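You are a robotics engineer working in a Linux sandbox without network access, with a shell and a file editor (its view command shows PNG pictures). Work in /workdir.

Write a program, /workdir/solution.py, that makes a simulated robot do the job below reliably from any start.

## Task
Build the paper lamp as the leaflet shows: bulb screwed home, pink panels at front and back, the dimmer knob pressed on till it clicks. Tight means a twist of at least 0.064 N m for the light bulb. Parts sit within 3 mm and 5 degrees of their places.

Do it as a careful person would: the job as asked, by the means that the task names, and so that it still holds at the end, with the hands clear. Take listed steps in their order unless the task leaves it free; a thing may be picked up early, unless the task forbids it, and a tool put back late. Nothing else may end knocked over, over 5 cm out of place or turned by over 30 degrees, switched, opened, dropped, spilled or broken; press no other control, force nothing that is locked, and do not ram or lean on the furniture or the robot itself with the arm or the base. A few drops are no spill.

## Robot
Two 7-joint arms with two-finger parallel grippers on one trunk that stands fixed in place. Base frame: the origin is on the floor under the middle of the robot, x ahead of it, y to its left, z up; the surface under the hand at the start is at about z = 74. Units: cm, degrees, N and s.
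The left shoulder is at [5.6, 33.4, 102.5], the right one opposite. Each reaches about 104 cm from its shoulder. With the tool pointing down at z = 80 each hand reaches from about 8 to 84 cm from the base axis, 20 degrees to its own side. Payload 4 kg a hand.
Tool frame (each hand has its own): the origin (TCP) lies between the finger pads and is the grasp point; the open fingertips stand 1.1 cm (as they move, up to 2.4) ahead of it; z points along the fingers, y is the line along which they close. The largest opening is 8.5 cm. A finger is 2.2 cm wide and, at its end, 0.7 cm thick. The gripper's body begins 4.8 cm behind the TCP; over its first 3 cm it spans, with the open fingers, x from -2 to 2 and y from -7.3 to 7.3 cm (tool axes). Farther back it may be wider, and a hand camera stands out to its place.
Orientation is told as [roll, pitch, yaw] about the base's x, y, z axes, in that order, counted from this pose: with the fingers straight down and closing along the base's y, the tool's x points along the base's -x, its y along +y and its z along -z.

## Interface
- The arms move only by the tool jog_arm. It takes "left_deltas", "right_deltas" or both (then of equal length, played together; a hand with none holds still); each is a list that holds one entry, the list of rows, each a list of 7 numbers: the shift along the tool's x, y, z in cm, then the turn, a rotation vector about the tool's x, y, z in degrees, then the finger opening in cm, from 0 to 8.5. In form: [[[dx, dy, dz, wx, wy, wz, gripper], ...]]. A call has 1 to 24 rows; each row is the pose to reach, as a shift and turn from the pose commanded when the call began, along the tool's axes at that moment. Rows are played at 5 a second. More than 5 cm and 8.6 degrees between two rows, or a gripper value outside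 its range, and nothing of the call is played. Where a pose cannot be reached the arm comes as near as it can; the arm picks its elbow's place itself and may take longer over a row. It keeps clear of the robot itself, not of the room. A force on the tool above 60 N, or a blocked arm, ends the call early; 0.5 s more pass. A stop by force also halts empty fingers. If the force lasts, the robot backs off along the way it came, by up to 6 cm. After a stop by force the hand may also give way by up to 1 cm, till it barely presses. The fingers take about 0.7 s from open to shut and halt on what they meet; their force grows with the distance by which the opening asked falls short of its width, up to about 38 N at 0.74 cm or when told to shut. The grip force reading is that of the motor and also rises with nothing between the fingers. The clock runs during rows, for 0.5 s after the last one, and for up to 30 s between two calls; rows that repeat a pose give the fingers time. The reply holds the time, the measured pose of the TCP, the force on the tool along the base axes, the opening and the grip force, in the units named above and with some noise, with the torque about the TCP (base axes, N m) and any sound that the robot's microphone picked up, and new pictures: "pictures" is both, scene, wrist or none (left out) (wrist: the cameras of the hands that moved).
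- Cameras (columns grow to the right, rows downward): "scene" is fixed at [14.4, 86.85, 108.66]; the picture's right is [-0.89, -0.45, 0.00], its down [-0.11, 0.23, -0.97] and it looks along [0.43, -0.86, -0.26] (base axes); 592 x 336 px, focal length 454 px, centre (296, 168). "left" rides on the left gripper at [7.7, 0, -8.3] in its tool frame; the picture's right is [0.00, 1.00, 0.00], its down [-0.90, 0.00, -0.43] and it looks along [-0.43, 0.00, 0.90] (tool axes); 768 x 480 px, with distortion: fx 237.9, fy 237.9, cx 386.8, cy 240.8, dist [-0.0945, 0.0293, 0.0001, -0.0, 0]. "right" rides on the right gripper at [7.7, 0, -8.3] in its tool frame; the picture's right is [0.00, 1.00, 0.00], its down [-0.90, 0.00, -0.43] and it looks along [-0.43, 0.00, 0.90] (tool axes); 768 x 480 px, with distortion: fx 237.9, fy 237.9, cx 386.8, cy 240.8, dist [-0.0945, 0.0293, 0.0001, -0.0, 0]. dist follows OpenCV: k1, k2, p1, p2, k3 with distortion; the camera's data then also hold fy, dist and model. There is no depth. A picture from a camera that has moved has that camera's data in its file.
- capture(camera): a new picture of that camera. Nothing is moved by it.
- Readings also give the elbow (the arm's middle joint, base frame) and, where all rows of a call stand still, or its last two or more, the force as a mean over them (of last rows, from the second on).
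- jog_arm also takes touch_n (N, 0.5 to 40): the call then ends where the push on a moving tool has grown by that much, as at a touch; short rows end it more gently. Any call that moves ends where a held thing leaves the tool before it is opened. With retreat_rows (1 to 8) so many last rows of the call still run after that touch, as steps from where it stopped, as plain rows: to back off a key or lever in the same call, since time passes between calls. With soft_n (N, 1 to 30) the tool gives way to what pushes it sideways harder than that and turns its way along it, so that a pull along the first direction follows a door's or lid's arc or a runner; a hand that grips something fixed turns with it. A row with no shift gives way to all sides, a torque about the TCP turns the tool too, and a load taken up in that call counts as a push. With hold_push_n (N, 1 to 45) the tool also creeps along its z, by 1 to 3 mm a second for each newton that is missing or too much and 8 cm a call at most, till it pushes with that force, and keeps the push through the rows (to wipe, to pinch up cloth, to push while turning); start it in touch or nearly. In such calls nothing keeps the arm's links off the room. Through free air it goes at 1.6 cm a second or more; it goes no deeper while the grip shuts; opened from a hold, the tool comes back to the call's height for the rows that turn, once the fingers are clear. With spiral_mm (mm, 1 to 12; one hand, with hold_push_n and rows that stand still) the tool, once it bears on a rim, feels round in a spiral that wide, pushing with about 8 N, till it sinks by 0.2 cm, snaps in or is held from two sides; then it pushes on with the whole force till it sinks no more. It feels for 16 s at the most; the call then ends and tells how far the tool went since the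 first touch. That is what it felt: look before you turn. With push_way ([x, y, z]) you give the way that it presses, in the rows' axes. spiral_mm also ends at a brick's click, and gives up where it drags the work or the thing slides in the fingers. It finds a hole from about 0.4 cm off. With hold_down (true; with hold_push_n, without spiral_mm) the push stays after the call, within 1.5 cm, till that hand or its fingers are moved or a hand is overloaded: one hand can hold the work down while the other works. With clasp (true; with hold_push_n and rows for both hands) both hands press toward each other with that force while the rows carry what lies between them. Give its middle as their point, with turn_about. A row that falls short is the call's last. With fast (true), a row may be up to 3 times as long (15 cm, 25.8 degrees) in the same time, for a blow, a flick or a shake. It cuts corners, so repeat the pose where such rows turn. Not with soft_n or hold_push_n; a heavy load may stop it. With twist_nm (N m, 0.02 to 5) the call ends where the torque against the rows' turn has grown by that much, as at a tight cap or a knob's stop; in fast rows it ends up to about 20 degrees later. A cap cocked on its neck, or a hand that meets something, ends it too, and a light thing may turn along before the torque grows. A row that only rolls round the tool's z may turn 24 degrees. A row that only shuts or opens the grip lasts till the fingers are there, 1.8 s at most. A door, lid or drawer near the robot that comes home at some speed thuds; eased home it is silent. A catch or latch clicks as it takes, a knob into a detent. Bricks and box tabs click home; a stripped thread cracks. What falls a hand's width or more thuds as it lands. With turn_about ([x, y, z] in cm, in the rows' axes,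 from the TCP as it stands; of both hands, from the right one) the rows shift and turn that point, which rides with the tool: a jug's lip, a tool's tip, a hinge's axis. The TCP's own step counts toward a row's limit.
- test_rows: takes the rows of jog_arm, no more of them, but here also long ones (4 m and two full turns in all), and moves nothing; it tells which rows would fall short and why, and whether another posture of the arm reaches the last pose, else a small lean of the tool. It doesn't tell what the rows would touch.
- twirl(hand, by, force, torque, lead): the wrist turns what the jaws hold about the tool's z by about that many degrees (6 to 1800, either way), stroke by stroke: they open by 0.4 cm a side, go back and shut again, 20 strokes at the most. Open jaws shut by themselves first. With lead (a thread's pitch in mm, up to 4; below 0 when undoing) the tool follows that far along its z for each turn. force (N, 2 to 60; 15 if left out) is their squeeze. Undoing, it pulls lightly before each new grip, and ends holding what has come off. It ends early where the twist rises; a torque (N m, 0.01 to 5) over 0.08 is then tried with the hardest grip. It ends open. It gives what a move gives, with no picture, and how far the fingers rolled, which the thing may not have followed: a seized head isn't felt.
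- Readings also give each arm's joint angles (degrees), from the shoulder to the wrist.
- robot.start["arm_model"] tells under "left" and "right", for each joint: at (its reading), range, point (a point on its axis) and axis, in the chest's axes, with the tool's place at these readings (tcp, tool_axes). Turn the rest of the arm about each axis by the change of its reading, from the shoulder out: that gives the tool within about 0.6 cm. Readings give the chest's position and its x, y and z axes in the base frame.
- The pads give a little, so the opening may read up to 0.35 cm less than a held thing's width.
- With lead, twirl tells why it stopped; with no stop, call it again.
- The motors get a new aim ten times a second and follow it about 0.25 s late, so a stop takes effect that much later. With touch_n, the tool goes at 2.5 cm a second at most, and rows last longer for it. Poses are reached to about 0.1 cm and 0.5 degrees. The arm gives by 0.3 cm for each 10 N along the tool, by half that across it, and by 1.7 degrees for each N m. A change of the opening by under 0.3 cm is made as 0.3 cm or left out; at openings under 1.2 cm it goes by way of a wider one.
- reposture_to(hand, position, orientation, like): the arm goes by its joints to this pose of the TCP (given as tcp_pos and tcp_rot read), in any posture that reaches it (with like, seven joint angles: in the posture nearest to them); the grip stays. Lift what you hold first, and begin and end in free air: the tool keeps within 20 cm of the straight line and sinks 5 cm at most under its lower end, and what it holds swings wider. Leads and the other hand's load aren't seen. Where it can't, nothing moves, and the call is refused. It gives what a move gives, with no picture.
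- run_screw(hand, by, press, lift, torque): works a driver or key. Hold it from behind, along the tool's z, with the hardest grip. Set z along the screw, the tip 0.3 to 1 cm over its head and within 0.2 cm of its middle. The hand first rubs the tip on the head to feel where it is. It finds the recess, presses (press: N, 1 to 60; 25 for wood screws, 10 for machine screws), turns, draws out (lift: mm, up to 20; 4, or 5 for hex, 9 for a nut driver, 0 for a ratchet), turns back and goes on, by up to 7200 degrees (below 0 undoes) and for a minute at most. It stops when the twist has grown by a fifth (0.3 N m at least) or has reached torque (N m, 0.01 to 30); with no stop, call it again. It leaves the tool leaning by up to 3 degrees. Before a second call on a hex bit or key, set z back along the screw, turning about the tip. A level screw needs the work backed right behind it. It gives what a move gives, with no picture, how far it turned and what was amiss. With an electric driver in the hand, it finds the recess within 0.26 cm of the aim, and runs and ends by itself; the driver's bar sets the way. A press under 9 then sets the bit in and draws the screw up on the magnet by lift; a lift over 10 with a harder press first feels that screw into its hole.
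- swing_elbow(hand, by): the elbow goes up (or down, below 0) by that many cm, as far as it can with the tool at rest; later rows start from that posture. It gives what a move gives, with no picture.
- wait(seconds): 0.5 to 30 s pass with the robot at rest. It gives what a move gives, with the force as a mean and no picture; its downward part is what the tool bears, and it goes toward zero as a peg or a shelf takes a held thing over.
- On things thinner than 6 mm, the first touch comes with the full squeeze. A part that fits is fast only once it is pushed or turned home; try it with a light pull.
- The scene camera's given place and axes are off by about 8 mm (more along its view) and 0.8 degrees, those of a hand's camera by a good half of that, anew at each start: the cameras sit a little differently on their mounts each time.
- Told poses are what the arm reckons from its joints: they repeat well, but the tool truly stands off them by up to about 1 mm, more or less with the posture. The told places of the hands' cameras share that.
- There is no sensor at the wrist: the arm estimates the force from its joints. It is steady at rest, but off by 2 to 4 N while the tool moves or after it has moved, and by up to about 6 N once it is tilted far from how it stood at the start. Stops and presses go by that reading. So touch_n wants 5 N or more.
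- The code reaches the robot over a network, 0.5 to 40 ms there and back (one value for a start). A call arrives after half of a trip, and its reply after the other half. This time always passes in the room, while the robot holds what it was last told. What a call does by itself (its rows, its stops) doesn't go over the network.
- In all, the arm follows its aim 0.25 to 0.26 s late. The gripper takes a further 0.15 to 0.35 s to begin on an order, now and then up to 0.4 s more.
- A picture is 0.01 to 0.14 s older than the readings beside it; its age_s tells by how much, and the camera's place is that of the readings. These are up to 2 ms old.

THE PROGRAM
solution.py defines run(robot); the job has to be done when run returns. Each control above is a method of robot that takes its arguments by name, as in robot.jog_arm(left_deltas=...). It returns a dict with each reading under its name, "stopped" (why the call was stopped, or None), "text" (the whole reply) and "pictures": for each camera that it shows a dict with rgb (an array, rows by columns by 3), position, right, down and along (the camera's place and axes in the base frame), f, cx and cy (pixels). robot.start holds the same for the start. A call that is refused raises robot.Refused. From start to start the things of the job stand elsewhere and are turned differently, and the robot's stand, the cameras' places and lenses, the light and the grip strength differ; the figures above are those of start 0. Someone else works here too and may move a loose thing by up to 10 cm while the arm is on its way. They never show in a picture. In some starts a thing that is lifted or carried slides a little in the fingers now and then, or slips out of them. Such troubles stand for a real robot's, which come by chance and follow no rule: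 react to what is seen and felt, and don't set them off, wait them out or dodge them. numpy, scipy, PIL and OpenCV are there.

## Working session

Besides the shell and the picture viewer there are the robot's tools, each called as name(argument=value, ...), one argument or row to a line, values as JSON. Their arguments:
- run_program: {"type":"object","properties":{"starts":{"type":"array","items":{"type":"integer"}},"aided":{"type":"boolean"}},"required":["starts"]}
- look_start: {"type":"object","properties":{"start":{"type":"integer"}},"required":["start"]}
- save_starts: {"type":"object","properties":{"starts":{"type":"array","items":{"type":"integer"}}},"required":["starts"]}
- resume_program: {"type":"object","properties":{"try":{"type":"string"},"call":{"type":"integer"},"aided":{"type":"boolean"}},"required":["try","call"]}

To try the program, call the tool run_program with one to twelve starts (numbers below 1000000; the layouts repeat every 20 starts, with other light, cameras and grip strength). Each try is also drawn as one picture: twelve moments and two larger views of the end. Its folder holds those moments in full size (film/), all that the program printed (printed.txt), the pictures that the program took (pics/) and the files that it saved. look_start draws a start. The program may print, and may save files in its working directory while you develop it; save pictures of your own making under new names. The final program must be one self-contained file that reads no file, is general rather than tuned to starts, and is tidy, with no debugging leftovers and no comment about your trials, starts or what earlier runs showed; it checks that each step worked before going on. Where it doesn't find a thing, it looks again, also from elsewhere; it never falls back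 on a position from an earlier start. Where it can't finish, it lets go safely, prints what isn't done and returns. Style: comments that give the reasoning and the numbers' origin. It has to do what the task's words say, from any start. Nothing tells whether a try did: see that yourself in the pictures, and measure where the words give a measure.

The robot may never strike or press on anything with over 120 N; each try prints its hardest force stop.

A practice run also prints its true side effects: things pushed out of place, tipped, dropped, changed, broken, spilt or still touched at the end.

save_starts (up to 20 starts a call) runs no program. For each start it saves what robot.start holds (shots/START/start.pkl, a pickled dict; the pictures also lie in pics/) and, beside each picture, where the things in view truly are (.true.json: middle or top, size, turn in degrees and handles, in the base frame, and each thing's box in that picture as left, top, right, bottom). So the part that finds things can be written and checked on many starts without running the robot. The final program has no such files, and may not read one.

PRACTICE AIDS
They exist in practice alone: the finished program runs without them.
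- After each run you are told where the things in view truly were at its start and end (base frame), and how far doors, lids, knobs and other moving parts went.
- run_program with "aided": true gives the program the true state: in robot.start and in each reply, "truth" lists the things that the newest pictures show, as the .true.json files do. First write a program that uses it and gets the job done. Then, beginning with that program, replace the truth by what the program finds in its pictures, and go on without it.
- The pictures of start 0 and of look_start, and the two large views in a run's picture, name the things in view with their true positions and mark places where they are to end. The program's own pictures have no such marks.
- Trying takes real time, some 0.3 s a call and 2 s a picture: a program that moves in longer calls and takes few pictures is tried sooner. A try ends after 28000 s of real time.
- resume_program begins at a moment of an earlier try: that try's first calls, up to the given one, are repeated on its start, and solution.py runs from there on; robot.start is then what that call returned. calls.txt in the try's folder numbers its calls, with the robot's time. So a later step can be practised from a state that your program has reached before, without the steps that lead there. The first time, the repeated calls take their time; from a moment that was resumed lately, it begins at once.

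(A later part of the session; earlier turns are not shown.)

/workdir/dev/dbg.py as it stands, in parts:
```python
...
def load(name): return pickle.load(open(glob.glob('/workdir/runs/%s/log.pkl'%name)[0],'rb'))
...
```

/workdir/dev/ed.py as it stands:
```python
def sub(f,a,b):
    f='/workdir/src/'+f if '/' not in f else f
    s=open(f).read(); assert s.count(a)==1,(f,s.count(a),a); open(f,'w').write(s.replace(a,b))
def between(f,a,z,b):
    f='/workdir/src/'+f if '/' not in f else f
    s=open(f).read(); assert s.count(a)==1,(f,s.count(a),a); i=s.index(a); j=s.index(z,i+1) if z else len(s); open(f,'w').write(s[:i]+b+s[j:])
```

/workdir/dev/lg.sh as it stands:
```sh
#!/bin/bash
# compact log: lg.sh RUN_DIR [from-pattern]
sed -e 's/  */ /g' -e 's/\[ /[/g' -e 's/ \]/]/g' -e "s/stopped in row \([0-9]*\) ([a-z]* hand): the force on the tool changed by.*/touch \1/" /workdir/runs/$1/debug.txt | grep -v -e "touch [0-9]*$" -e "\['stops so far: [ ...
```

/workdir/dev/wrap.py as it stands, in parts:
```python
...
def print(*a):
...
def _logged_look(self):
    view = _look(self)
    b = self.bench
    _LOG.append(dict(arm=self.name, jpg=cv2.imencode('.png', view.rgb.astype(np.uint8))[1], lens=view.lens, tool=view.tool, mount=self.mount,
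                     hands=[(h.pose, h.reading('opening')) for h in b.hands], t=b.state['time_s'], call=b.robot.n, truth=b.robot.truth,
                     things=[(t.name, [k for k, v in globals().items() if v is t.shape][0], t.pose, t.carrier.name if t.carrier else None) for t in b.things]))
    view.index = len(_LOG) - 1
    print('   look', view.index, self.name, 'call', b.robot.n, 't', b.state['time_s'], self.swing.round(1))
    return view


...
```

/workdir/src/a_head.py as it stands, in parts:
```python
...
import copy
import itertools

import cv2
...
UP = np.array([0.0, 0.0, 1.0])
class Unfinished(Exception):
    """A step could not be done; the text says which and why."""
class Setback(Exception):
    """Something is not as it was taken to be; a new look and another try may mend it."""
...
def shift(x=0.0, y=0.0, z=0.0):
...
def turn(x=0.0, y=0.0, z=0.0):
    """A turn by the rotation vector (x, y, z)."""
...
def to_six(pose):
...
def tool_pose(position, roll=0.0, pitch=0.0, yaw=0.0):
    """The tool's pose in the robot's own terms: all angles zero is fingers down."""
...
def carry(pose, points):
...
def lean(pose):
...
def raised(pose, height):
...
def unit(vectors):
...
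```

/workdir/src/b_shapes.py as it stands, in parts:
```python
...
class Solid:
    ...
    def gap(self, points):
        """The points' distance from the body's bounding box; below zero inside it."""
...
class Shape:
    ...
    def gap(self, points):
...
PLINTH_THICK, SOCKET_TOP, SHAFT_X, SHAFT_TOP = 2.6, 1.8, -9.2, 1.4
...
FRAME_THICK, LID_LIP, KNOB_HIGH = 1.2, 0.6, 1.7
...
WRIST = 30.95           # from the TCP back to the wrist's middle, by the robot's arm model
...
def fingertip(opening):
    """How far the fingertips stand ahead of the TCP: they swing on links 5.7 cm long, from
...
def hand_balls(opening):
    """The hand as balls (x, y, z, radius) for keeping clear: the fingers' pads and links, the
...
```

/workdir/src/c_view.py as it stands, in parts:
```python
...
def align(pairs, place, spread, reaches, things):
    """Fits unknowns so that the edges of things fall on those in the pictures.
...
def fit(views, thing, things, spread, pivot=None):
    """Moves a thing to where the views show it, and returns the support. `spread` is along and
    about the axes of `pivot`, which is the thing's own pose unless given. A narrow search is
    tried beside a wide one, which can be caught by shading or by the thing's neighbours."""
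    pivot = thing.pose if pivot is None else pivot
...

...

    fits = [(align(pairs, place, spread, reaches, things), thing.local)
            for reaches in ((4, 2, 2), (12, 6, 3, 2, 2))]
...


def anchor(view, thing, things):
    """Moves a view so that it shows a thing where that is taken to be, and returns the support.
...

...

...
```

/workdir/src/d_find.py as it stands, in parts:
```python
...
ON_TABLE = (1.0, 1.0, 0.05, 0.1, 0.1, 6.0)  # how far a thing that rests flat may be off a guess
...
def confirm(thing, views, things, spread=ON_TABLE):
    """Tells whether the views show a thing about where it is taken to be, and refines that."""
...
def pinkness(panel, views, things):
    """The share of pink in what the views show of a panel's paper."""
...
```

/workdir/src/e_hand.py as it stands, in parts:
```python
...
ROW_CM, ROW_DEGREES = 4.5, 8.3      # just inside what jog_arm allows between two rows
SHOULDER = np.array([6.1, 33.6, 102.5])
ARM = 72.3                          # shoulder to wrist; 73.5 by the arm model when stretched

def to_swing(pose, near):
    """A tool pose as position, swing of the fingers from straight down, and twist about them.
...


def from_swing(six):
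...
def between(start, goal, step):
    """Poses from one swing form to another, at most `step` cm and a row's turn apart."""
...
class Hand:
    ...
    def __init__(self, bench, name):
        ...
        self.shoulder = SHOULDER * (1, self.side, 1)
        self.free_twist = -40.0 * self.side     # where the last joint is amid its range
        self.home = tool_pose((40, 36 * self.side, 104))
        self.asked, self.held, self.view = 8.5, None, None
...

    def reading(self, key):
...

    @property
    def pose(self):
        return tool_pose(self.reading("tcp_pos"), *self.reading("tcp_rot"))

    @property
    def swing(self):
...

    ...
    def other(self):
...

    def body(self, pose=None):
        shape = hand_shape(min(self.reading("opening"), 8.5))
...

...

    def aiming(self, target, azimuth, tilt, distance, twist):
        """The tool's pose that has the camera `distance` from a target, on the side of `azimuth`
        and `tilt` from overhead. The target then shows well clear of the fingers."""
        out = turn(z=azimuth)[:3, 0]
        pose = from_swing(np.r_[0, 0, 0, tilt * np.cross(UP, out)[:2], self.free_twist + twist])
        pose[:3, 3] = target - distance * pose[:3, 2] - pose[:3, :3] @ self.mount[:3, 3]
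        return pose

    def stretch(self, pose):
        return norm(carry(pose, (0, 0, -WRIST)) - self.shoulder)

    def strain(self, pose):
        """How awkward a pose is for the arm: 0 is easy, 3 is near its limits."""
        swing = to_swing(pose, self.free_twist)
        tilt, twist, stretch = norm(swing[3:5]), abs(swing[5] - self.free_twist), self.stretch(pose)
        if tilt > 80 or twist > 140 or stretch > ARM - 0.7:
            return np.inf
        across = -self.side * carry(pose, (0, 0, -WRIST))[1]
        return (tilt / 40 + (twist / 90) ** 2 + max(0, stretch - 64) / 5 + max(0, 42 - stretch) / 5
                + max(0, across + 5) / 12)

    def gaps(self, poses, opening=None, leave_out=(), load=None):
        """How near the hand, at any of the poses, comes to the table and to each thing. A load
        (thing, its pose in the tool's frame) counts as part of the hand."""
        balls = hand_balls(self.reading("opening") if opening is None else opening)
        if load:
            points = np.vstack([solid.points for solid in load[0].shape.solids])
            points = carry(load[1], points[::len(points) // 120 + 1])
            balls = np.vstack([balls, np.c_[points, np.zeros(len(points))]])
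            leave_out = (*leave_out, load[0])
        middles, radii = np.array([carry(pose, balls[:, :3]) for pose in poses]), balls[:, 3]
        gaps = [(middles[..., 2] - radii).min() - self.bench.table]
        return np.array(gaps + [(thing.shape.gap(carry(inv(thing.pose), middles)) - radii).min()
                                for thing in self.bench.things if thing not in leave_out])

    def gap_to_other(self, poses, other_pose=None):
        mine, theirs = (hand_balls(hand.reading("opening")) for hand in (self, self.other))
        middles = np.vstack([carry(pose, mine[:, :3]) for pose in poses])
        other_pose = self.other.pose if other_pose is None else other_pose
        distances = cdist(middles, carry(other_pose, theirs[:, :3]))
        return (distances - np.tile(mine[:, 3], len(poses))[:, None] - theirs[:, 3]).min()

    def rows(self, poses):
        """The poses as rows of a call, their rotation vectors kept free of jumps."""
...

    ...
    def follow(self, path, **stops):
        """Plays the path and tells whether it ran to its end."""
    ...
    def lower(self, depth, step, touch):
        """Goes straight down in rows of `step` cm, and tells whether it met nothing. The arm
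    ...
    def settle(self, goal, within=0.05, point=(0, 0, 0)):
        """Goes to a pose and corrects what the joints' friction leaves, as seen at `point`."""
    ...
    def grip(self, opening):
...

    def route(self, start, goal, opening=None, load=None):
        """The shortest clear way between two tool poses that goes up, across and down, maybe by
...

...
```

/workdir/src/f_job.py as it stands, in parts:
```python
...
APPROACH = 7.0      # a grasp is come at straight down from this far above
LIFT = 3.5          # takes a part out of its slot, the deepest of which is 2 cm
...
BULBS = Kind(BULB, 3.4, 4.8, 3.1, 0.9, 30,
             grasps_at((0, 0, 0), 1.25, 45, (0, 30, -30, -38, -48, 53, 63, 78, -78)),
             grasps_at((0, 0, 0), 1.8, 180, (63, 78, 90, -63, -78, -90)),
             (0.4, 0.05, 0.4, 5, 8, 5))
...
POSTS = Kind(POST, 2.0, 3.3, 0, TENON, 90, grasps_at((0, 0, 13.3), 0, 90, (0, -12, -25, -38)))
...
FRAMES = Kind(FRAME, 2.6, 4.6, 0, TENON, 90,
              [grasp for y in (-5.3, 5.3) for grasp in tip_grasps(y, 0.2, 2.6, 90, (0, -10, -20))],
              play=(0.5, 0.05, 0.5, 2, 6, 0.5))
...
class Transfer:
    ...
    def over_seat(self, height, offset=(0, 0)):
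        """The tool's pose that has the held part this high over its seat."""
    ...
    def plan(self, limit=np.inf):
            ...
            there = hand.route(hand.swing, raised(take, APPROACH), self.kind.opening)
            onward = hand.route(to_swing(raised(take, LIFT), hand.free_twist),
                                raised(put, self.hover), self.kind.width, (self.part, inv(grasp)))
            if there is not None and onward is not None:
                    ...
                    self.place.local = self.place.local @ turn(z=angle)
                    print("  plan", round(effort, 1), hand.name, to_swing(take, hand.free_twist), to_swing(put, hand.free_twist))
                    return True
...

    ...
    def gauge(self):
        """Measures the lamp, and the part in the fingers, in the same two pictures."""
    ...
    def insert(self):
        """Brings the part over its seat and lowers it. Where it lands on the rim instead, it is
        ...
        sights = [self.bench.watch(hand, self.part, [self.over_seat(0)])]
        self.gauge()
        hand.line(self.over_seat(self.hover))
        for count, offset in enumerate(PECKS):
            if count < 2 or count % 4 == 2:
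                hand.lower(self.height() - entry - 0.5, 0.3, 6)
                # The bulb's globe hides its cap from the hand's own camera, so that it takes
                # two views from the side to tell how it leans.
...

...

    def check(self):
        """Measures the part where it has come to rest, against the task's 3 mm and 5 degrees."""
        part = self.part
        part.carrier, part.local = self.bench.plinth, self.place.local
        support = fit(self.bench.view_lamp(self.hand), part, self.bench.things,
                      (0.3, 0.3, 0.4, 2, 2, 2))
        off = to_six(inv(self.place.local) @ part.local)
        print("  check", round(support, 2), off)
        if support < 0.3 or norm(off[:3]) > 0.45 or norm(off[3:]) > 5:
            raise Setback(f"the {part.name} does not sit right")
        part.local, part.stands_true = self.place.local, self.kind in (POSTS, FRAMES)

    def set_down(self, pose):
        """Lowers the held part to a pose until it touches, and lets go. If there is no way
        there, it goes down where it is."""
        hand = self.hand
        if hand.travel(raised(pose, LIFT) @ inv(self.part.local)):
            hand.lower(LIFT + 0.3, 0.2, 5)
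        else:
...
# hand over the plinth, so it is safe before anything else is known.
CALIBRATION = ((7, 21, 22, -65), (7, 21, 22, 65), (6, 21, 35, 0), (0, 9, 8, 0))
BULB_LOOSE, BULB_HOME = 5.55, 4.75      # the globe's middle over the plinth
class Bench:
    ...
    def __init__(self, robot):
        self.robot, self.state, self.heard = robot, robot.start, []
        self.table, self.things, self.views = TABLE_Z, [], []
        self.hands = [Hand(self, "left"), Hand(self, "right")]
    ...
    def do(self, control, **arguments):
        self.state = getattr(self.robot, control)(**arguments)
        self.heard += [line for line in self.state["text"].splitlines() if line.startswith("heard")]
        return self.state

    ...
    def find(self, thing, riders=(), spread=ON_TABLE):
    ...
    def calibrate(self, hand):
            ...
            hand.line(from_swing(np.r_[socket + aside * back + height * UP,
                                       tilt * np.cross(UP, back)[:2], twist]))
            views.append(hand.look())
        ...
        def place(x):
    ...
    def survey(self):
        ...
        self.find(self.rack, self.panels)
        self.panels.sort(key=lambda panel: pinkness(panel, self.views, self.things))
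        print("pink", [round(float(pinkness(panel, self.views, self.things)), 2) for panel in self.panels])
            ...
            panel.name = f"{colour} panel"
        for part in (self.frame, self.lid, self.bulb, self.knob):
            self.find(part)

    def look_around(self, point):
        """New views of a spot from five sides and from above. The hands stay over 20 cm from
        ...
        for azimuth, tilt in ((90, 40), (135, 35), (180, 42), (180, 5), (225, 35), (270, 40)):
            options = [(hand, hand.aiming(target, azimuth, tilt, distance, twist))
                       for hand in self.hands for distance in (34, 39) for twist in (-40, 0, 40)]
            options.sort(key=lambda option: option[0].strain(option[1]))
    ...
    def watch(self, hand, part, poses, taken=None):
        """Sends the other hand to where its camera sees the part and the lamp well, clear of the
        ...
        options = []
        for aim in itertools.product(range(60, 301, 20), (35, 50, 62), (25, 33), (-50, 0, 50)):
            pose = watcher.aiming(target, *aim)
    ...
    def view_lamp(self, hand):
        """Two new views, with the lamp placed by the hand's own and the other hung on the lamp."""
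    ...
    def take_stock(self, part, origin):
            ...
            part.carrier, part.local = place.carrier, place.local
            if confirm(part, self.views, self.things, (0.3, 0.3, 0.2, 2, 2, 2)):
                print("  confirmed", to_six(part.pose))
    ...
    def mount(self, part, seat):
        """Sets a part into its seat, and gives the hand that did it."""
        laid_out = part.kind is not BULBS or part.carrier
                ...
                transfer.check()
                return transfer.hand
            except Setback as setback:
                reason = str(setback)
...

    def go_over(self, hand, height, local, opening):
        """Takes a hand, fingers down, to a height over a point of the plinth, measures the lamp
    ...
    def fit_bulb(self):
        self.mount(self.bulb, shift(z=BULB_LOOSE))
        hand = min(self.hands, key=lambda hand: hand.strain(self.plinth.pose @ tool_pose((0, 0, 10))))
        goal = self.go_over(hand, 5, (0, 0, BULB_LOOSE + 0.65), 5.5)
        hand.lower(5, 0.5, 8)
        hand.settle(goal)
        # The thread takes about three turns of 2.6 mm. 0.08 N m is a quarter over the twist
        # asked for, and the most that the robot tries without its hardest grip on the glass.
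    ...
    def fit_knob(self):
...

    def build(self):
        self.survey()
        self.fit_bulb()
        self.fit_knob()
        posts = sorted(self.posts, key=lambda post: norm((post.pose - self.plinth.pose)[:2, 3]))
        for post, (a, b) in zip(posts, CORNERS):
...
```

```bash
cd /workdir && cat > tmp/q.py <<'E'
import pickle,glob,numpy as np
for s in range(20):
    st=pickle.load(open(f'shots/{s}/start.pkl','rb'))
    print(s,*[(np.round(st[h+'_tcp_pos']).astype(int).tolist(),np.round(st[h+'_tcp_rot']).astype(int).tolist(),np.round(st[h+'_joint angles']).astype(int).tolist()) for h in('left','right')])
E
python3 tmp/q.py; W=210 dev/lg.sh 015_start25 | sed -n 1,75p
```

```text
0 ([45, 30, 107], [0, 0, 0], [-46, 40, -94, 87, 39, 95, 135]) ([45, -10, 108], [0, 0, 0], [15, 21, -23, 77, 8, 84, 142])
1 ([53, 34, 100], [0, 0, 0], [-37, 39, -66, 83, 35, 80, 151]) ([45, -11, 106], [0, 0, 0], [8, 22, -32, 81, 11, 81, 140])
2 ([49, 24, 105], [0, 0, 0], [-8, 20, -28, 84, 10, 78, 160]) ([45, -9, 107], [0, 0, 0], [16, 22, -23, 77, 8, 82, 141])
3 ([42, 19, 109], [0, 0, 0], [2, 11, -24, 87, 5, 83, 154]) ([44, -14, 107], [0, 0, 0], [-2, 20, -41, 84, 13, 82, 141])
4 ([48, 25, 99], [0, 0, 0], [-9, 21, -26, 93, 10, 68, 161]) ([53, -14, 101], [0, 0, 0], [2, 33, -36, 75, 19, 78, 142])
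5 ([50, 33, 100], [0, 0, 0], [41, 30, 65, 91, -28, 77, -153]) ([43, -18, 106], [0, 0, 0], [-11, 17, -46, 88, 13, 80, 144])
6 ([50, 22, 100], [0, 0, 0], [-15, 27, -43, 87, 19, 73, 149]) ([44, -14, 106], [0, 0, 0], [-2, 21, -41, 84, 14, 80, 140])
7 ([44, 32, 110], [0, 0, 0], [-49, 40, -99, 84, 40, 100, 136]) ([45, -10, 104], [0, 0, 0], [11, 23, -30, 82, 12, 78, 139])
8 ([46, 30, 110], [0, 0, 0], [130, -36, 85, 85, 37, 97, 138]) ([37, -5, 108], [0, 0, 0], [33, 15, -12, 82, 3, 82, 135])
9 ([48, 26, 104], [0, 0, 0], [-8, 18, -24, 88, 8, 76, 163]) ([45, -8, 108], [0, 0, 0], [22, 22, -16, 73, 6, 86, 143])
10 ([51, 37, 109], [0, 0, 0], [36, 28, 68, 78, -26, 91, -151]) ([52, -14, 100], [0, 0, 0], [-1, 34, -40, 77, 21, 77, 141])
11 ([42, 19, 110], [0, 0, 0], [2, 11, -23, 85, 4, 85, 155]) ([52, -14, 102], [0, 0, 0], [-1, 33, -40, 75, 21, 80, 142])
12 ([46, 29, 108], [0, 0, 0], [-38, 25, -68, 84, 23, 86, 151]) ([54, -8, 100], [0, 0, 0], [13, 36, -27, 68, 16, 79, 141])
13 ([46, 28, 109], [0, 0, 0], [-29, 20, -50, 83, 15, 85, 159]) ([54, -9, 99], [0, 0, 0], [9, 36, -32, 70, 19, 78, 139])
14 ([51, 37, 102], [0, 0, 0], [29, 26, 52, 88, -20, 77, -155]) ([37, -5, 107], [0, 0, 0], [36, 16, -8, 83, 2, 82, 136])
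15 ([48, 42, 109], [0, 0, 0], [10, 18, 32, 80, -9, 85, -159]) ([37, -5, 107], [0, 0, 0], [36, 16, -8, 83, 2, 81, 136])
16 ([54, 39, 100], [0, 0, 0], [14, 28, 34, 82, -16, 75, -159]) ([53, -11, 101], [0, 0, 0], [7, 34, -33, 71, 18, 80, 142])
17 ([41, 21, 109], [0, 0, 0], [-37, 27, -85, 89, 27, 88, 132]) ([43, -16, 110], [0, 0, 0], [-9, 18, -46, 82, 12, 86, 144])
18 ([43, 34, 107], [0, 0, 0], [-56, 33, -92, 92, 33, 90, 144]) ([45, -7, 107], [0, 0, 0], [22, 23, -17, 73, 6, 85, 142])
19 ([51, 44, 102], [0, 0, 0], [9, 24, 35, 84, -14, 76, -153]) ([45, -10, 104], [0, 0, 0], [11, 24, -30, 82, 12, 78, 138])
 look 0 left call 7 t 32.7 [40. 36. 104. 0. -0. 0.]
 look 1 right call 10 t 34.2 [39.9 -36. 104. 0.1 0.1 -0.]
found plinth [52.88 -10.44 76.22 -0.21 0.02 0.15]
 look 2 left call 12 t 38.3 [47.8 -5.4 97.5 -15.1 -16.1 -65.1]
 look 3 left call 14 t 42.9 [47.8 -5.8 97.6 -14.6 -16.1 65.]
 look 4 left call 16 t 45.3 [48.5 -6.4 97.6 -24.1 -25.7 0.]
 look 5 left call 18 t 46.9 [52.8 -10.5 85.5 -5.6 -5.6 0.]
calibrated left 0.99 [0.21 0.71 -0.87 -0.18 0.37 -0.38] [52.9 -10.03 76.53 0. 0. 0.19]
 look 6 right call 23 t 54.1 [46.6 -13.2 97.6 10. -19.6 -64.7]
 look 7 right call 25 t 57.9 [46.7 -13.2 97.5 9.8 -19.7 64.5]
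 look 8 right call 27 t 60.2 [47.5 -12.7 97.6 15.7 -31.5 -0.]
 look 9 right call 29 t 61.6 [52.8 -9.9 85.4 3.8 -6.8 0.3]
calibrated right 0.99 [0.12 0.05 -0.26 0.09 0.5 -0.] [52.81 -10.02 76.52 0. 0. 0.21]
 look 10 left call 35 t 66.5 [40. 36. 104. -0.1 -0. 0.]
 look 11 right call 38 t 67.6 [40. -36.1 103.9 0.3 0.2 -0.]
 look 12 left call 41 t 69.5 [60. 27.9 103.9 0.3 -9.7 0.]
 look 13 right call 44 t 71.4 [60.1 -28. 104. -0. -10.1 -0.2]
found post holder [66.05 16.79 76.11 0.07 0.07 -93.35]
found panel rack [55.05 -33.78 76.55 0. -0.01 100.25]
pink [0.0, 0.0, 0.76, 0.92]
found top frame [43.48 13.6 73.91 -0.01 0.03 58.81]
found lid [55.09 38.99 74.54 -0.01 -0.01 68.53]
found bulb [65.33 6.07 79.1 -0.81 -1.14 -93.35]
found knob [42.76 -24.18 73.9 -0. 0. -1.26]
== bulb
 plan 1.7 right [64.86 5.68 80.19 18.77 -22.53 41.93] [52.65 -10.63 83.15 29.01 -7.66 75.21]
 look 14 right call 49 t 84.9 [64.7 5.6 87.1 18.9 -22.3 42.2]
 near 0.88 [0.16 -0.04 0.09 0.79 2.21 -0.03]
 look 15 right call 52 t 87.9 [64.8 5.5 83.7 20.6 -23.6 41.4]
 near 0.88 [0.05 -0.05 0.01 0.53 0.7 -0.]
 look 16 right call 63 t 100.5 [52.7 -10.7 86.6 29. -7.7 75.2]
 look 17 left call 64 t 100.5 [61.9 -0.7 96.9 -34.5 5.8 10.]
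 lamp 0.84 0.97 [52.84 -10.02 76.58 -0.12 0.08 0.31] [-0.02 0.05 0.02 -0.15 0.09 0.09]
 gauge 0.69 [-0.08 -0.01 0.12 1.29 1.8 2.2] off [0.04 0.07 3.26 -1.14 -1.23 -2.66]
 look 18 right call 70 t 106.9 [52.6 -10.7 84.6 30.8 -6.5 78.]
 look 19 left call 71 t 106.9 [57.9 4.8 91.1 -61.1 -10.7 9.8]
 lamp 0.85 0.99 [52.82 -9.99 76.55 -0.03 0.06 0.34] [-0.08 0.07 -0.06 -0.07 -0.01 0.15]
 gauge 0.76 [-0. -0.01 0.03 -0.72 -0.84 -0.17] off [-0.09 0.02 1.39 0.02 0.76 0.64]
 peck [0 0] [0.01 0.04 1.41 -0.2 0.02 0.03] [-1.4, 1.5, 0.1]
 touch at 0.12 [-2.4, 0.8, 0.6]
 look 20 right call 77 t 114.4 [52.6 -10.7 90.4 30. -7. 77.5]
 look 21 left call 78 t 114.4 [57.9 4.8 91. -61. -10.6 9.9]
 lamp 0.88 0.99 [52.8 -10. 76.53 -0.07 0.01 0.29] [-0.07 0.07 -0.03 -0.1 -0.09 0.12]
 check 0.93 [0. 0.02 0.1 -0.35 -0.34 0.29]
 look 22 right call 82 t 118.2 [52.9 -9.9 87.8 -0.2 -0.1 30.3]
 look 23 left call 83 t 118.2 [57.9 4.8 91. -61. -10.6 9.9]
 lamp 0.98 0.99 [52.8 -10.04 76.57 0.04 0.07 0.14] [-0.07 0.02 -0.01 0. -0.08 0.02]
 [87 185s twirl] ['fingers rolled: 720.0', 'strokes: 6']
 [88 226s twirl] ['fingers rolled: 344.0', 'strokes: 5', 'stopped: the twist at the wrist rose to the torque asked for']
 look 24 right call 94 t 230.2 [52.8 -10. 87.1 0.3 0.4 39.7]
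 look 25 left call 95 t 230.2 [57.9 4.7 88.8 -61.1 -10.7 9.9]
 lamp 0.96 0.98 [52.8 -10.03 76.56 0.03 0.04 0.18] [-0.07 0.06 -0.02 0.07 -0.11 0.03]
 bulb home 0.87 [0.01 0.01 4.82 -1.57 0.39 0.]
== knob
 plan 3.0 right [42.76 -24.18 76.59 -0. 0. 28.74] [43.6 -10.06 79.4 0.03 0.04 30.18]
 look 26 right call 100 t 233.9 [42.7 -24.2 83.6 0.2 -0.1 28.9]
 near 0.87 [-0.1 0.09 -0.02 0. -0. 0.57]
 look 27 right call 103 t 236.9 [42.7 -24.1 80. -0.2 0.1 29.4]
 near 0.89 [0. -0.03 0. -0. -0. -0.36]
 look 28 right call 114 t 248.3 [43.6 -10.1 82.7 0.3 -0.1 29.9]
 look 29 left call 115 t 248.3 [53.4 3.4 85.3 -61.3 10.7 10.1]
 lamp 0.92 0.98 [52.76 -10. 76.58 -0.01 0.03 0.2] [-0.13 0.07 0.03 -0.04 -0.02 0.1]
 gauge 0.95 [0.06 -0.02 -0.18 0.06 0.36 0.] off [0.01 -0.08 3.45 0.05 0.18 -0.3]
 look 30 right call 118 t 251.4 [43.6 -10. 80.6 0.3 -0.1 30.4]
 look 31 left call 119 t 251.4 [53.4 3.4 85.3 -61.3 10.7 10.1]
 lamp 0.9 0.96 [52.77 -10. 76.57 -0.03 0.09 0.2] [-0.11 0.08 0.03 -0.02 0.01 0.08]
 gauge 0.93 [0.01 0.01 -0. -0.02 -0.39 -0.] off [-0.03 0.02 1.32 0.28 -0.2 0.2]
 peck [0 0] [-0. -0.02 1.33 -0.23 0.08 0.2] [-0.3, 0.9, -1.3]
 touch at 0.05 [0.5, 0.3, 0.4]
 look 32 right call 124 t 257.9 [43.6 -10.1 86.3 -0.2 0.1 30.4]
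 look 33 left call 125 t 257.9 [53.4 3.4 85.3 -61.3 10.7 10.1]
 lamp 0.92 0.95 [52.77 -10.03 76.57 -0.08 0.01 0.21] [-0.11 0.07 0.04 -0.05 -0.01 0.06]
 check 0.73 [0.01 -0.07 0.02 -0.18 -0.36 -0.07]
 look 34 right call 129 t 260.6 [43.6 -10. 82.3 -0.2 0.1 29.9]
 look 35 left call 130 t 260.6 [53.4 3.4 85.3 -61.3 10.7 10.1]
```

```bash
cd /workdir && cat > tmp/q.py <<'E'
exec(open('/workdir/dev/dbg.py').read())
st=pickle.load(open('shots/0/start.pkl','rb'))
for h in('left','right'):
    m=st['arm_model'][h]
    print(m if not isinstance(m,dict) else {k:v for k,v in m.items()})
for s in range(20):
    st=pickle.load(open(f'shots/{s}/start.pkl','rb'))
    for h,side in(('left',1),('right',-1)):
        pose=tool_pose(st[h+'_tcp_pos'],*st[h+'_tcp_rot']);w=carry(pose,(0,0,-WRIST));e=np.array(st[h+'_elbow']);sh=SHOULDER*(1,side,1)
        f=unit(w-e)@pose[:3,:3]
        line=unit(w-sh);up=unit(UP-line*line[2]);out=side*np.cross(up,line)
        print(s,h,'upper %.1f fore %.1f'%(norm(e-sh),norm(w-e)),'q6 %.0f'%np.degrees(np.arccos(f[2])),'q7 %.0f'%np.degrees(np.arctan2(side*f[1],f[0])),np.round(st[h+'_joint angles'][4:]),'swivel %.0f'%np.degrees(np.arctan2((e-sh)@out,(e-sh)@up)))
E
python3 tmp/q.py
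```

```text
{'at': [-45.84, 39.47, -93.56, 86.87, 39.42, 94.58, 134.94], 'range': [[-175.0, 175.0], [-126.0, 126.0], [-175.0, 175.0], [2.0, 145.0], [-175.0, 175.0], [-117.0, 117.0], [-175.0, 175.0]], 'point': [[6.0, 33.0, -12.84], [5.61, 33.37, 0.0], [14.48, 43.41, 16.24], [23.42, 52.68, 32.88], [37.76, 37.69, 34.99], [45.23, 30.22, 35.85], [45.21, 30.17, 19.11]], 'axis': [[0.0, 0.0, -1.0], [-0.7174, 0.6967, 0.0], [0.4429, 0.456, 0.7719], [0.5813, 0.5095, -0.6345], [0.7058, -0.7037, 0.0815], [0.7062, 0.708, -0.002], [-0.0002, -0.0026, -1.0]], 'slides': [False, False, False, False, False, False, False], 'tcp': [45.21, 30.13, 4.9], 'tool_axes': [[-1.0, -0.0023, 0.0002], [-0.0023, 1.0, -0.0026], [-0.0002, -0.0026, -1.0]]}
{'at': [15.36, 21.14, -22.85, 76.7, 8.11, 83.76, 142.29], 'range': [[-175.0, 175.0], [-126.0, 126.0], [-175.0, 175.0], [2.0, 145.0], [-175.0, 175.0], [-117.0, 117.0], [-175.0, 175.0]], 'point': [[6.0, -33.0, -12.84], [6.14, -33.52, 0.0], [13.63, -32.12, 19.62], [20.56, -29.61, 39.33], [36.58, -16.44, 37.16], [44.9, -9.98, 36.0], [44.89, -9.97, 19.26]], 'axis': [[0.0, 0.0, 1.0], [-0.2648, 0.9643, 0.0], [-0.3477, -0.0955, -0.9327], [-0.5932, 0.7928, 0.14], [-0.7866, -0.6078, 0.1088], [-0.6115, 0.7913, -0.0002], [0.0, 0.0003, 1.0]], 'slides': [False, False, False, False, False, False, False], 'tcp': [44.89, -9.98, 5.05], 'tool_axes': [[-1.0, 0.0002, 0.0], [0.0002, 1.0, -0.0003], [0.0, -0.0003, -1.0]]}
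0 left upper 41.8 fore 31.5 q6 95 q7 -134 [ 39.  95. 135.] swivel 56
0 right upper 42.1 fore 31.4 q6 84 q7 -141 [  8.  84. 142.] swivel 11
1 left upper 41.8 fore 31.4 q6 81 q7 -150 [ 35.  80. 151.] swivel 41
1 right upper 42.1 fore 31.4 q6 81 q7 -139 [ 11.  81. 140.] swivel 14
2 left upper 42.0 fore 31.4 q6 79 q7 -158 [ 10.  78. 160.] swivel 12
2 right upper 42.1 fore 31.4 q6 83 q7 -140 [  8.  82. 141.] swivel 11
3 left upper 42.1 fore 31.4 q6 83 q7 -153 [  5.  83. 154.] swivel 6
3 right upper 42.0 fore 31.4 q6 82 q7 -140 [ 13.  82. 141.] swivel 17
4 left upper 41.9 fore 31.5 q6 69 q7 -159 [ 10.  68. 161.] swivel 11
4 right upper 42.0 fore 31.5 q6 78 q7 -141 [ 19.  78. 142.] swivel 22
5 left upper 42.2 fore 31.5 q6 77 q7 154 [ -28.   77. -153.] swivel -33
5 right upper 42.0 fore 31.4 q6 80 q7 -143 [ 13.  80. 144.] swivel 16
6 left upper 42.0 fore 31.4 q6 74 q7 -148 [ 19.  73. 149.] swivel 22
6 right upper 42.0 fore 31.5 q6 81 q7 -139 [ 14.  80. 140.] swivel 18
7 left upper 41.7 fore 31.5 q6 101 q7 -135 [ 40. 100. 136.] swivel 60
7 right upper 42.1 fore 31.4 q6 78 q7 -137 [ 12.  78. 139.] swivel 14
8 left upper 41.8 fore 31.5 q6 98 q7 -137 [ 37.  97. 138.] swivel 53
8 right upper 42.1 fore 31.5 q6 83 q7 -134 [  3.  82. 135.] swivel 4
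9 left upper 42.0 fore 31.5 q6 76 q7 -162 [  8.  76. 163.] swivel 10
9 right upper 42.0 fore 31.5 q6 86 q7 -141 [  6.  86. 143.] swivel 8
10 left upper 42.2 fore 31.5 q6 90 q7 152 [ -26.   91. -151.] swivel -35
10 right upper 42.0 fore 31.5 q6 78 q7 -140 [ 21.  77. 141.] swivel 25
11 left upper 42.0 fore 31.5 q6 85 q7 -154 [  4.  85. 155.] swivel 6
11 right upper 42.0 fore 31.5 q6 80 q7 -141 [ 21.  80. 142.] swivel 24
12 left upper 41.9 fore 31.5 q6 87 q7 -150 [ 23.  86. 151.] swivel 31
12 right upper 42.1 fore 31.4 q6 79 q7 -140 [ 16.  79. 141.] swivel 18
13 left upper 41.9 fore 31.5 q6 85 q7 -157 [ 15.  85. 159.] swivel 20
13 right upper 42.1 fore 31.4 q6 79 q7 -138 [ 19.  78. 139.] swivel 22
14 left upper 42.1 fore 31.5 q6 76 q7 156 [ -20.   77. -155.] swivel -25
14 right upper 42.2 fore 31.3 q6 82 q7 -135 [  2.  82. 136.] swivel 3
15 left upper 42.1 fore 31.4 q6 85 q7 160 [  -9.   85. -159.] swivel -12
15 right upper 42.1 fore 31.5 q6 81 q7 -135 [  2.  81. 136.] swivel 3
16 left upper 42.1 fore 31.5 q6 75 q7 160 [ -16.   75. -159.] swivel -17
16 right upper 42.1 fore 31.4 q6 80 q7 -140 [ 18.  80. 142.] swivel 21
17 left upper 41.9 fore 31.5 q6 89 q7 -131 [ 27.  88. 132.] swivel 38
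17 right upper 42.0 fore 31.4 q6 86 q7 -142 [ 12.  86. 144.] swivel 17
18 left upper 41.7 fore 31.5 q6 90 q7 -143 [ 33.  90. 144.] swivel 47
18 right upper 42.2 fore 31.4 q6 85 q7 -140 [  6.  85. 142.] swivel 9
19 left upper 42.1 fore 31.5 q6 76 q7 155 [ -14.   76. -153.] swivel -16
19 right upper 42.0 fore 31.5 q6 78 q7 -137 [ 12.  78. 138.] swivel 15
```

```bash
cd /workdir && cp -r src tmp/src_v15 && cat > tmp/e.py <<'E'
import sys;sys.path.insert(0,'/workdir/dev')
from ed import *
f='e_hand.py'
between(f,'SHOULDER = np','def to_swing','''SHOULDER = np.array([6.1, 33.6, 102.5])     # these sizes are from the robot's arm model
UPPER_ARM, FOREARM = 42.0, 31.5
ARM = UPPER_ARM + FOREARM - 1.2     # the elbow is never quite straight


''')
between(f,"        self.free_twist = -40.0","        self.home =","")
between(f,"    @property\n    def swing(self)","    @property\n    def other",'''    @property
    def swing(self):
        return self.swing_at(self.pose, self.reading("joint angles")[6])

''')
between(f,"    def aiming(","    def rows(",'''    def aiming(self, target, azimuth, tilt, distance, twist):
        """The tool's pose that has the camera `distance` from a target, on the side of `azimuth`
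        and `tilt` from overhead. The target then shows well clear of the fingers."""
        out = turn(z=azimuth)[:3, 0]
        pose = from_swing(np.r_[0, 0, 0, tilt * np.cross(UP, out)[:2], twist])
        pose[:3, 3] = target - distance * pose[:3, 2] - pose[:3, :3] @ self.mount[:3, 3]
        return pose

    def stretch(self, pose):
        return norm(carry(pose, (0, 0, -WRIST)) - self.shoulder)

    def forearm(self, pose):
        """Elbow and wrist for a tool pose. The arm keeps its elbow up and some 30 degrees out."""
        wrist, length = carry(pose, (0, 0, -WRIST)), self.stretch(pose)
        line = (wrist - self.shoulder) / length
        along = min((UPPER_ARM ** 2 - FOREARM ** 2 + length ** 2) / (2 * length), UPPER_ARM)
        out = turn(*-30 * self.side * line)[:3, :3] @ unit(UP - line * line[2])
        return self.shoulder + along * line + np.sqrt(UPPER_ARM ** 2 - along ** 2) * out, wrist

    def wrist_angles(self, pose):
        """The last two joints' angles at a tool pose; their ranges are 117 and 175 either way."""
        elbow, wrist = self.forearm(pose)
        x, y, z = unit(wrist - elbow) @ pose[:3, :3]
        return np.degrees([np.arccos(z), np.arctan2(-self.side * y, x)])

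    def swing_at(self, pose, roll=None):
        """A pose in swing form. With the last joint at zero the twist is about 150 degrees."""
        roll = self.wrist_angles(pose)[1] if roll is None else roll
        return to_swing(pose, self.side * (150 - roll))

    def strain(self, pose):
        """How awkward a pose is for the arm: 0 is easy, 3 is near its limits. These are the
        joints' ranges, the straight wrist, the trunk, and the other arm's side."""
        bend, roll = np.abs(self.wrist_angles(pose))
        tilt, stretch, (x, y, _) = 180 - lean(pose), self.stretch(pose), carry(pose, (0, 0, -WRIST))
        if tilt > MOST_TILT or roll > 160 or not 22 < bend < 114 or stretch > ARM - 0.7:
            return np.inf
        excess = ((roll - 110) / 30, (bend - 95) / 10, (40 - bend) / 12, (stretch - 64) / 5,
                  (42 - stretch) / 5, (28 - x) / 4, (5 - self.side * y) / 12)
        return tilt / 40 + roll / 300 + np.maximum(excess, 0).sum()

    def balls(self, poses, opening=None, load=None):
        """The hand and forearm at each of the poses, as the middles and radii of balls. A load
        (thing, its pose in the tool's frame) counts as part of the hand."""
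        balls = hand_balls(self.reading("opening") if opening is None else opening)
        if load:
            points = np.vstack([solid.points for solid in load[0].shape.solids])
            points = carry(load[1], points[::len(points) // 120 + 1])
            balls = np.vstack([balls, np.c_[points, np.zeros(len(points))]])
        middles = [np.vstack([carry(pose, balls[:, :3]), np.linspace(*self.forearm(pose), 5)])
                   for pose in poses]
        return np.array(middles), np.r_[balls[:, 3], np.full(5, 5.5)]

    def gaps(self, poses, opening=None, leave_out=(), load=None):
        """How near the hand, at any of the poses, comes to the table and to each thing."""
        middles, radii = self.balls(poses, opening, load)
        things = [t for t in self.bench.things if t not in (*leave_out, load and load[0])]
        return np.array([(middles[..., 2] - radii).min() - self.bench.table] + [
            (thing.shape.gap(carry(inv(thing.pose), middles)) - radii).min() for thing in things])

    def gap_to_other(self, poses, other_pose=None):
        mine, my_radii = self.balls(poses, load=self.load)
        theirs, radii = self.other.balls([self.other.pose if other_pose is None else other_pose],
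                                         load=self.other.load)
        distances = cdist(mine.reshape(-1, 3), theirs[0]) - radii
        return (distances.min(1) - np.tile(my_radii, len(poses))).min()

''')
sub(f,"    def body(self, pose=None):",'''    @property
    def load(self):
        return self.held and (self.held, self.held.local)

    def body(self, pose=None):''')
sub(f,"SHOULDER = np","MOST_TILT = 64      # with the hand any flatter, its wrist and forearm come near the table\nSHOULDER = np")
between(f,"    def route(",None,'''    def route(self, start, goal, opening=None, load=None, mind_other=False):
        """The shortest clear way between two tool poses that goes up, across and down, maybe
        backing out first, or by a bend. It is kept as low as may be, for the arm's reach."""
        goal = self.swing_at(goal)
        aside = np.r_[unit(np.cross(goal[:3] - start[:3], UP)), 0, 0, 0]
        ways = []
        for back, height in itertools.product((0, 7), min(start[2], goal[2]) + np.arange(0, 36, 2)):
            out = start - np.r_[back * from_swing(start)[:3, 2], 0, 0, 0]
            rise, drop = out.copy(), goal.copy()
            rise[2], drop[2] = max(out[2], height), max(goal[2], height)
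            for share, bend in ((0, 0), *itertools.product((0.15, 0.85), (-14, -7, 7, 14))):
                corners = [start, out, rise, rise + share * (drop - rise) + bend * aside, drop, goal]
                legs = [(a, b) for a, b in zip(corners, corners[1:]) if norm(b - a) > 0.01]
                ways.append((sum(norm((b - a)[:3]) for a, b in legs) + 5 * bool(bend) + back, legs))
        # A way need not be roomier than its own ends are.
        ends = [from_swing(start), from_swing(goal)]
        needed = np.minimum(1.5, self.gaps(ends, opening, load=load) - 0.2)
        apart = self.room_for_other()

        @functools.cache
        def is_clear(a, b):
            poses = between(np.array(a), np.array(b), 1.5)
            return (self.stretch(poses[-1]) <= ARM
                    and (self.gaps(poses, opening, load=load) >= needed).all()
                    and not (mind_other and self.gap_to_other(poses) < apart))

        for _, legs in sorted(ways, key=lambda way: way[0]):
            if all(is_clear(tuple(a), tuple(b)) for a, b in legs[-1:] + legs[:-1]):
                # A corner is held for a row, so that the lagging arm does not cut it.
                return [pose for a, b in legs for pose in (*between(a, b, ROW_CM), from_swing(b))]
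        return None

    def room_for_other(self):
        """The gap to keep to the other arm: 3 cm, unless they are nearer than that already."""
        return min(3, self.gap_to_other([self.pose]) - 0.3)

    def travel(self, goal, push=True):
        """Goes to a pose by a clear way, and tells whether there was one. With `push` the other
        hand makes room; without, the way leads round it."""
        if not push and self.gap_to_other([goal]) < 3:
            return False
        path = self.route(self.swing, goal, load=self.load, mind_other=not push)
        if path is None:
            return False
        if path and not (self.has_room(path, push) and self.follow(path)):
            return False
        if norm(self.pose[:3, 3] - goal[:3, 3]) > 0.25:
            self.line(goal)
        return True

    def has_room(self, path, push=True):
        """Whether the arm can follow the path; with `push`, if need be after the other hand has
        gone home."""
        if self.gap_to_other(path) > self.room_for_other() - 0.1 and self.reaches(path):
            return True
        return (push and not self.other.held and not self.other.is_home()
                and self.other.travel(self.other.home, push=False) and self.has_room(path, False))

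    def is_home(self):
        return norm(self.pose[:3, 3] - self.home[:3, 3]) < 2

    def take_working_posture(self):
        """The arms start in all sorts of postures; this is the one that `forearm` describes."""
        height = max(self.pose[2, 3], 104)      # above the kit even after the 5 cm it may sink
        self.line(raised(self.pose, height - self.pose[2, 3]))
        self.bench.do("reposture_to", hand=self.name, position=[45, 26 * self.side, 104],
                      orientation=[0, 0, 0], like=[-35, 30, -65, 88, 28, 85, 145])
''')
sub('a_head.py',"import itertools\n","import functools\nimport itertools\n")
f='c_view.py'
between(f,"    fits = [(align(pairs","def anchor",'''    fits = [(align(pairs, place, spread, reaches, things), thing.local, bonus)
            for reaches, bonus in (((4, 2, 2), 0.08), ((12, 6, 3, 2, 2), 0))]
    support, thing.local, _ = max(fits, key=lambda entry: entry[0] + entry[2])
    return support


''')
sub(f,'''A narrow search is
    tried beside a wide one, which can be caught by shading or by the thing's neighbours."""''','''A narrow search is
    preferred to a wide one, which can be caught by shading or by the thing's neighbours."""''')
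f='f_job.py'
sub(f,"hand.route(to_swing(raised(take, LIFT), hand.free_twist),\n                                raised(put, self.hover), self.kind.width, (self.part, inv(grasp)))",
"hand.route(hand.swing_at(raised(take, LIFT)), raised(put, self.hover),\n                                self.kind.width, (self.part, inv(grasp)))")
sub(f,"to_swing(take, hand.free_twist), to_swing(put, hand.free_twist))","hand.swing_at(take), hand.wrist_angles(take), hand.swing_at(put), hand.wrist_angles(put))")
sub(f,"CALIBRATION = ((7, 21, 22, -65), (7, 21, 22, 65), (6, 21, 35, 0), (0, 9, 8, 0))","CALIBRATION = ((7, 21, 22, 140), (7, 21, 22, 70), (6, 21, 35, 0), (0, 9, 8, 0))")
sub(f,"tilt * np.cross(UP, back)[:2], twist]))","tilt * np.cross(UP, back)[:2], twist * hand.side]))")
sub(f,'''            options = [(hand, hand.aiming(target, azimuth, tilt, distance, twist))
                       for hand in self.hands for distance in (34, 39) for twist in (-40, 0, 40)]''','''            options = [(hand, hand.aiming(target, azimuth, tilt, distance, twist))
                       for hand in self.hands for distance in (34, 39) for twist in range(0, 360, 45)]''')
sub(f,"(25, 33), (-50, 0, 50)):","(25, 33), range(0, 360, 60)):")
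between(f,"        self.panels.sort(key=lambda panel: pinkness","        for part in (self.frame, self.lid",'''        self.sort_panels()
''')
sub(f,"    def look_around(self, point):",'''    def sort_panels(self):
        """Puts the two white panels before the two pink ones. In the rack they hide each other,
        so it may take views from more sides."""
        for _ in range(3):
            shares = {panel: pinkness(panel, self.views, self.things) for panel in self.panels}
            self.panels.sort(key=shares.get)
            print("pink", np.array(list(shares.values())))
            if shares[self.panels[2]] - shares[self.panels[1]] > 0.35:
                for panel, colour in zip(self.panels, ("white", "white", "pink", "pink")):
                    panel.name = f"{colour} panel"
                return
            self.look_around(self.rack.pose[:3, 3])
            confirm(self.rack, self.views, self.things)
        raise Unfinished("the panels' colours cannot be told apart")

    def look_around(self, point):''')
# a slid part may not be settable
sub(f,'''        self.gauge()
        hand.line(self.over_seat(self.hover))
''','''        self.gauge()
        seated = self.over_seat(0)
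        if 180 - lean(seated) > MOST_TILT + 6 or hand.gaps([seated], None, [self.part]).min() < -0.3:
            raise Setback(f"the {self.part.name} has slid too far in the fingers")
        hand.line(self.over_seat(self.hover))
''')
between(f,"    def check(self):","    def set_down",'''    def check(self):
        """Measures the part where it has come to rest, against the task's 3 mm and 5 degrees and
        half that again for the measuring. The bulb may still lean, as it stands loose."""
        part, bench = self.part, self.bench
        slack = 2.5 if self.kind is BULBS else 1.0
        for again in (False, True):
            part.carrier, part.local = bench.plinth, self.place.local
            if again:
                bench.watch(self.hand, part, [], self.hand.other.pose[:3, 2])
            support = fit(bench.view_lamp(self.hand), part, bench.things, (0.3, 0.3, 0.4, 2, 2, 2))
            off = to_six(inv(self.place.local) @ part.local) / slack
            print("  check", round(support, 2), off * slack)
            if support > 0.3 and norm(off[:3]) < 0.45 and norm(off[3:]) < 5:
                part.local, part.stands_true = self.place.local, self.kind in (POSTS, FRAMES)
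                return
        raise Setback(f"the {part.name} does not sit right")

''')
sub(f,"            if confirm(part, self.views, self.things, (0.3, 0.3, 0.2, 2, 2, 2)):","            if confirm(part, self.views, self.things, (0.3, 0.3, 0.2, 2, 2, 2) if part.carrier else ON_TABLE):")
between(f,"    def go_over(","    def build(",'''    def go_over(self, part, height, level, opening):
        """Takes a hand, fingers down, to a height above a level over a part's seat, and measures
        the lamp from there. Gives the hand, and the tool's pose at that level."""
        def pose(yaw):
            return tool_pose(carry(self.plinth.pose, part.local[:3, 3]) + level * UP, yaw=yaw)

        def effort(option):
            hand, yaw = option
            room = hand.gaps([pose(yaw)], opening, [self.bulb, self.knob]).min()
            return hand.strain(pose(yaw)) + 3 * max(0, 2 - room) + norm(hand.swing - hand.swing_at(pose(yaw))) / 200

        for hand, yaw in sorted(itertools.product(self.hands, range(0, 360, 30)), key=effort)[:12]:
            hand.grip(opening)
            if hand.travel(raised(pose(yaw), height)):
                self.watch(hand, part, [pose(yaw) @ turn(z=angle) for angle in range(0, 360, 45)])
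                self.view_lamp(hand)
                hand.settle(raised(pose(yaw), height))
                return hand, pose(yaw)
        raise Setback(f"neither hand gets over the {part.name}")

    def screw_bulb(self):
        """Turns the bulb until it is tight, and measures that it has gone down its thread."""
        hand, goal = self.go_over(self.bulb, 5, 0.65, 5.5)
        if not hand.lower(5, 0.5, 8):
            hand.line(raised(hand.pose, 5), 1.5)
            raise Setback("the hand met something over the bulb")
        hand.settle(goal)
        # The thread takes about three turns of 2.6 mm. 0.08 N m is a quarter over the twist
        # asked for, and the most that the robot tries without its hardest grip on the glass.
        tight = any("twist" in (self.do("twirl", hand=hand.name, by=720, force=15, torque=0.08,
                                        lead=2.6)["stopped"] or "") for _ in range(3))
        hand.grip(5.5)
        hand.line(raised(hand.pose, 5), 1.5)
        self.bulb.local = shift(z=BULB_HOME)
        support = fit(self.view_lamp(hand), self.bulb, self.things, (0.2, 0.2, 0.5, 2, 2, 0))
        height = self.bulb.local[2, 3]
        print("  bulb home", tight, round(support, 2), to_six(self.bulb.local))
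        self.bulb.local = shift(z=np.clip(height, BULB_HOME, BULB_LOOSE))
        if not tight or support < 0.3 or height > BULB_HOME + 0.3:
            raise Setback("the bulb is not screwed home")

    def press_knob(self):
        """Pushes the knob down with the shut fingers until its click is heard."""
        hand, _ = self.go_over(self.knob, 1.5, KNOB_HIGH + fingertip(0), 0)
        hand.lower(2.2, 0.2, 6)
        # Each step adds about 4 N; the task names 45 N at most, and the arm stops at 60 N.
        for _ in range(20):
            if "snap" in self.heard or norm(hand.reading("force")) > 53:
                break
            hand.line(raised(hand.pose, -0.2))
        print("  press", hand.reading("force"), hand.pose[2, 3] - self.plinth.pose[2, 3], self.heard)
        hand.line(raised(hand.pose, 6), 1.0)
        if "snap" not in self.heard:
            raise Setback("the knob has not clicked")

    def persist(self, step):
        """Tries a step on the lamp up to three times, with a new look at the plinth in between."""
        for _ in range(3):
            try:
                return step()
            except Setback as setback:
                reason = str(setback)
                print(f"Setback: {reason}.")
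                self.look_around(self.plinth.pose[:3, 3])
                if not confirm(self.plinth, self.views, self.things):
                    self.find(self.plinth)
        raise Unfinished(reason)

''')
sub(f,'''        self.fit_bulb()
        self.fit_knob()
''','''        self.mount(self.bulb, shift(z=BULB_LOOSE))
        self.persist(self.screw_bulb)
        self.heard = ""
        self.mount(self.knob, shift(SHAFT_X, 0, 0.15))
        self.persist(self.press_knob)
''')
sub(f,"robot, robot.start, []\n","robot, robot.start, \"\"\n")
sub(f,'''        self.heard += [line for line in self.state["text"].splitlines() if line.startswith("heard")]
''','''        lines = self.state["text"].splitlines()
        self.heard += "".join(line for line in lines if line.startswith("heard"))
''')
sub(f,'''"""Sets a part into its seat, and gives the hand that did it."""''','''"""Sets a part into its seat."""''')
sub(f,"                return transfer.hand\n","                return\n")
sub('/workdir/dev/wrap.py',"self.swing.round(1))","self.swing.round(1), 'q', np.round(self.reading('joint angles')).astype(int), self.wrist_angles(self.pose).round(), 'elbow', round(self.reading('elbow')[2]))")
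E
python3 tmp/e.py && dev/mk.sh dev/wrap.py && python3 - <<'E'
import sys;sys.path.insert(0,'/workdir/dev')
from ed import *
between('/workdir/dev/t9.py',"        for k,(c,h,g,se)","        o.append",'''        for k,(c,h,g,an) in enumerate(op[:40]):
            take,put=p.pose@g,b.plinth.pose@seat@turn(z=an)@g
            r1=h.route(h.swing_at(h.home),raised(take,APPROACH),p.kind.opening)
            r2=h.route(h.swing_at(raised(take,LIFT)),raised(put,tr.hover),p.kind.width,(p,inv(g)))
            if r1 is not None and r2 is not None:
                a,z=h.swing_at(take),h.swing_at(put)
                txt='%s%.1f/%.0f,%.0f%s'%(h.name[0],c,norm(a[3:5]),norm(z[3:5]),'#%d'%k if k else '');break
''')
E
python3 --version; (python3 dev/t9.py "range(0,20,2)" > tmp/p0.txt 2>&1 & python3 dev/t9.py "range(1,20,2)" > tmp/p1.txt 2>&1; wait); cat tmp/p0.txt tmp/p1.txt
```

```text
1614 solution.py
Python 3.13.15
0 NONE NONE NONE NONE NONE NONE NONE NONE NONE NONE NONE NONE 1s
2 NONE NONE NONE NONE NONE NONE NONE NONE NONE NONE NONE NONE 1s
4 NONE NONE NONE NONE NONE NONE NONE NONE NONE NONE NONE NONE 1s
6 NONE NONE NONE NONE NONE NONE NONE NONE NONE NONE NONE NONE 1s
8 NONE NONE NONE NONE NONE NONE NONE NONE NONE NONE NONE NONE 1s
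10 NONE NONE NONE NONE NONE NONE NONE NONE NONE NONE NONE NONE 1s
12 NONE NONE NONE NONE NONE NONE NONE NONE NONE NONE NONE NONE 1s
14 NONE NONE NONE NONE NONE NONE NONE NONE NONE NONE NONE NONE 1s
16 NONE NONE NONE NONE NONE NONE NONE NONE NONE NONE NONE NONE 1s
18 NONE NONE NONE NONE NONE NONE NONE NONE NONE NONE NONE NONE 1s
1 NONE NONE NONE NONE NONE NONE NONE NONE NONE NONE NONE NONE 1s
3 NONE NONE NONE NONE NONE NONE NONE NONE NONE NONE NONE NONE 1s
5 NONE NONE NONE NONE NONE NONE NONE NONE NONE NONE NONE NONE 1s
7 NONE NONE NONE NONE NONE NONE NONE NONE NONE NONE NONE NONE 1s
9 NONE NONE NONE NONE NONE NONE NONE NONE NONE NONE NONE NONE 1s
11 NONE NONE NONE NONE NONE NONE NONE NONE NONE NONE NONE NONE 1s
13 NONE NONE NONE NONE NONE NONE NONE NONE NONE NONE NONE NONE 1s
15 NONE NONE NONE NONE NONE NONE NONE NONE NONE NONE NONE NONE 1s
17 NONE NONE NONE NONE NONE NONE NONE NONE NONE NONE NONE NONE 1s
19 NONE NONE NONE NONE NONE NONE NONE NONE NONE NONE NONE NONE 1s
```

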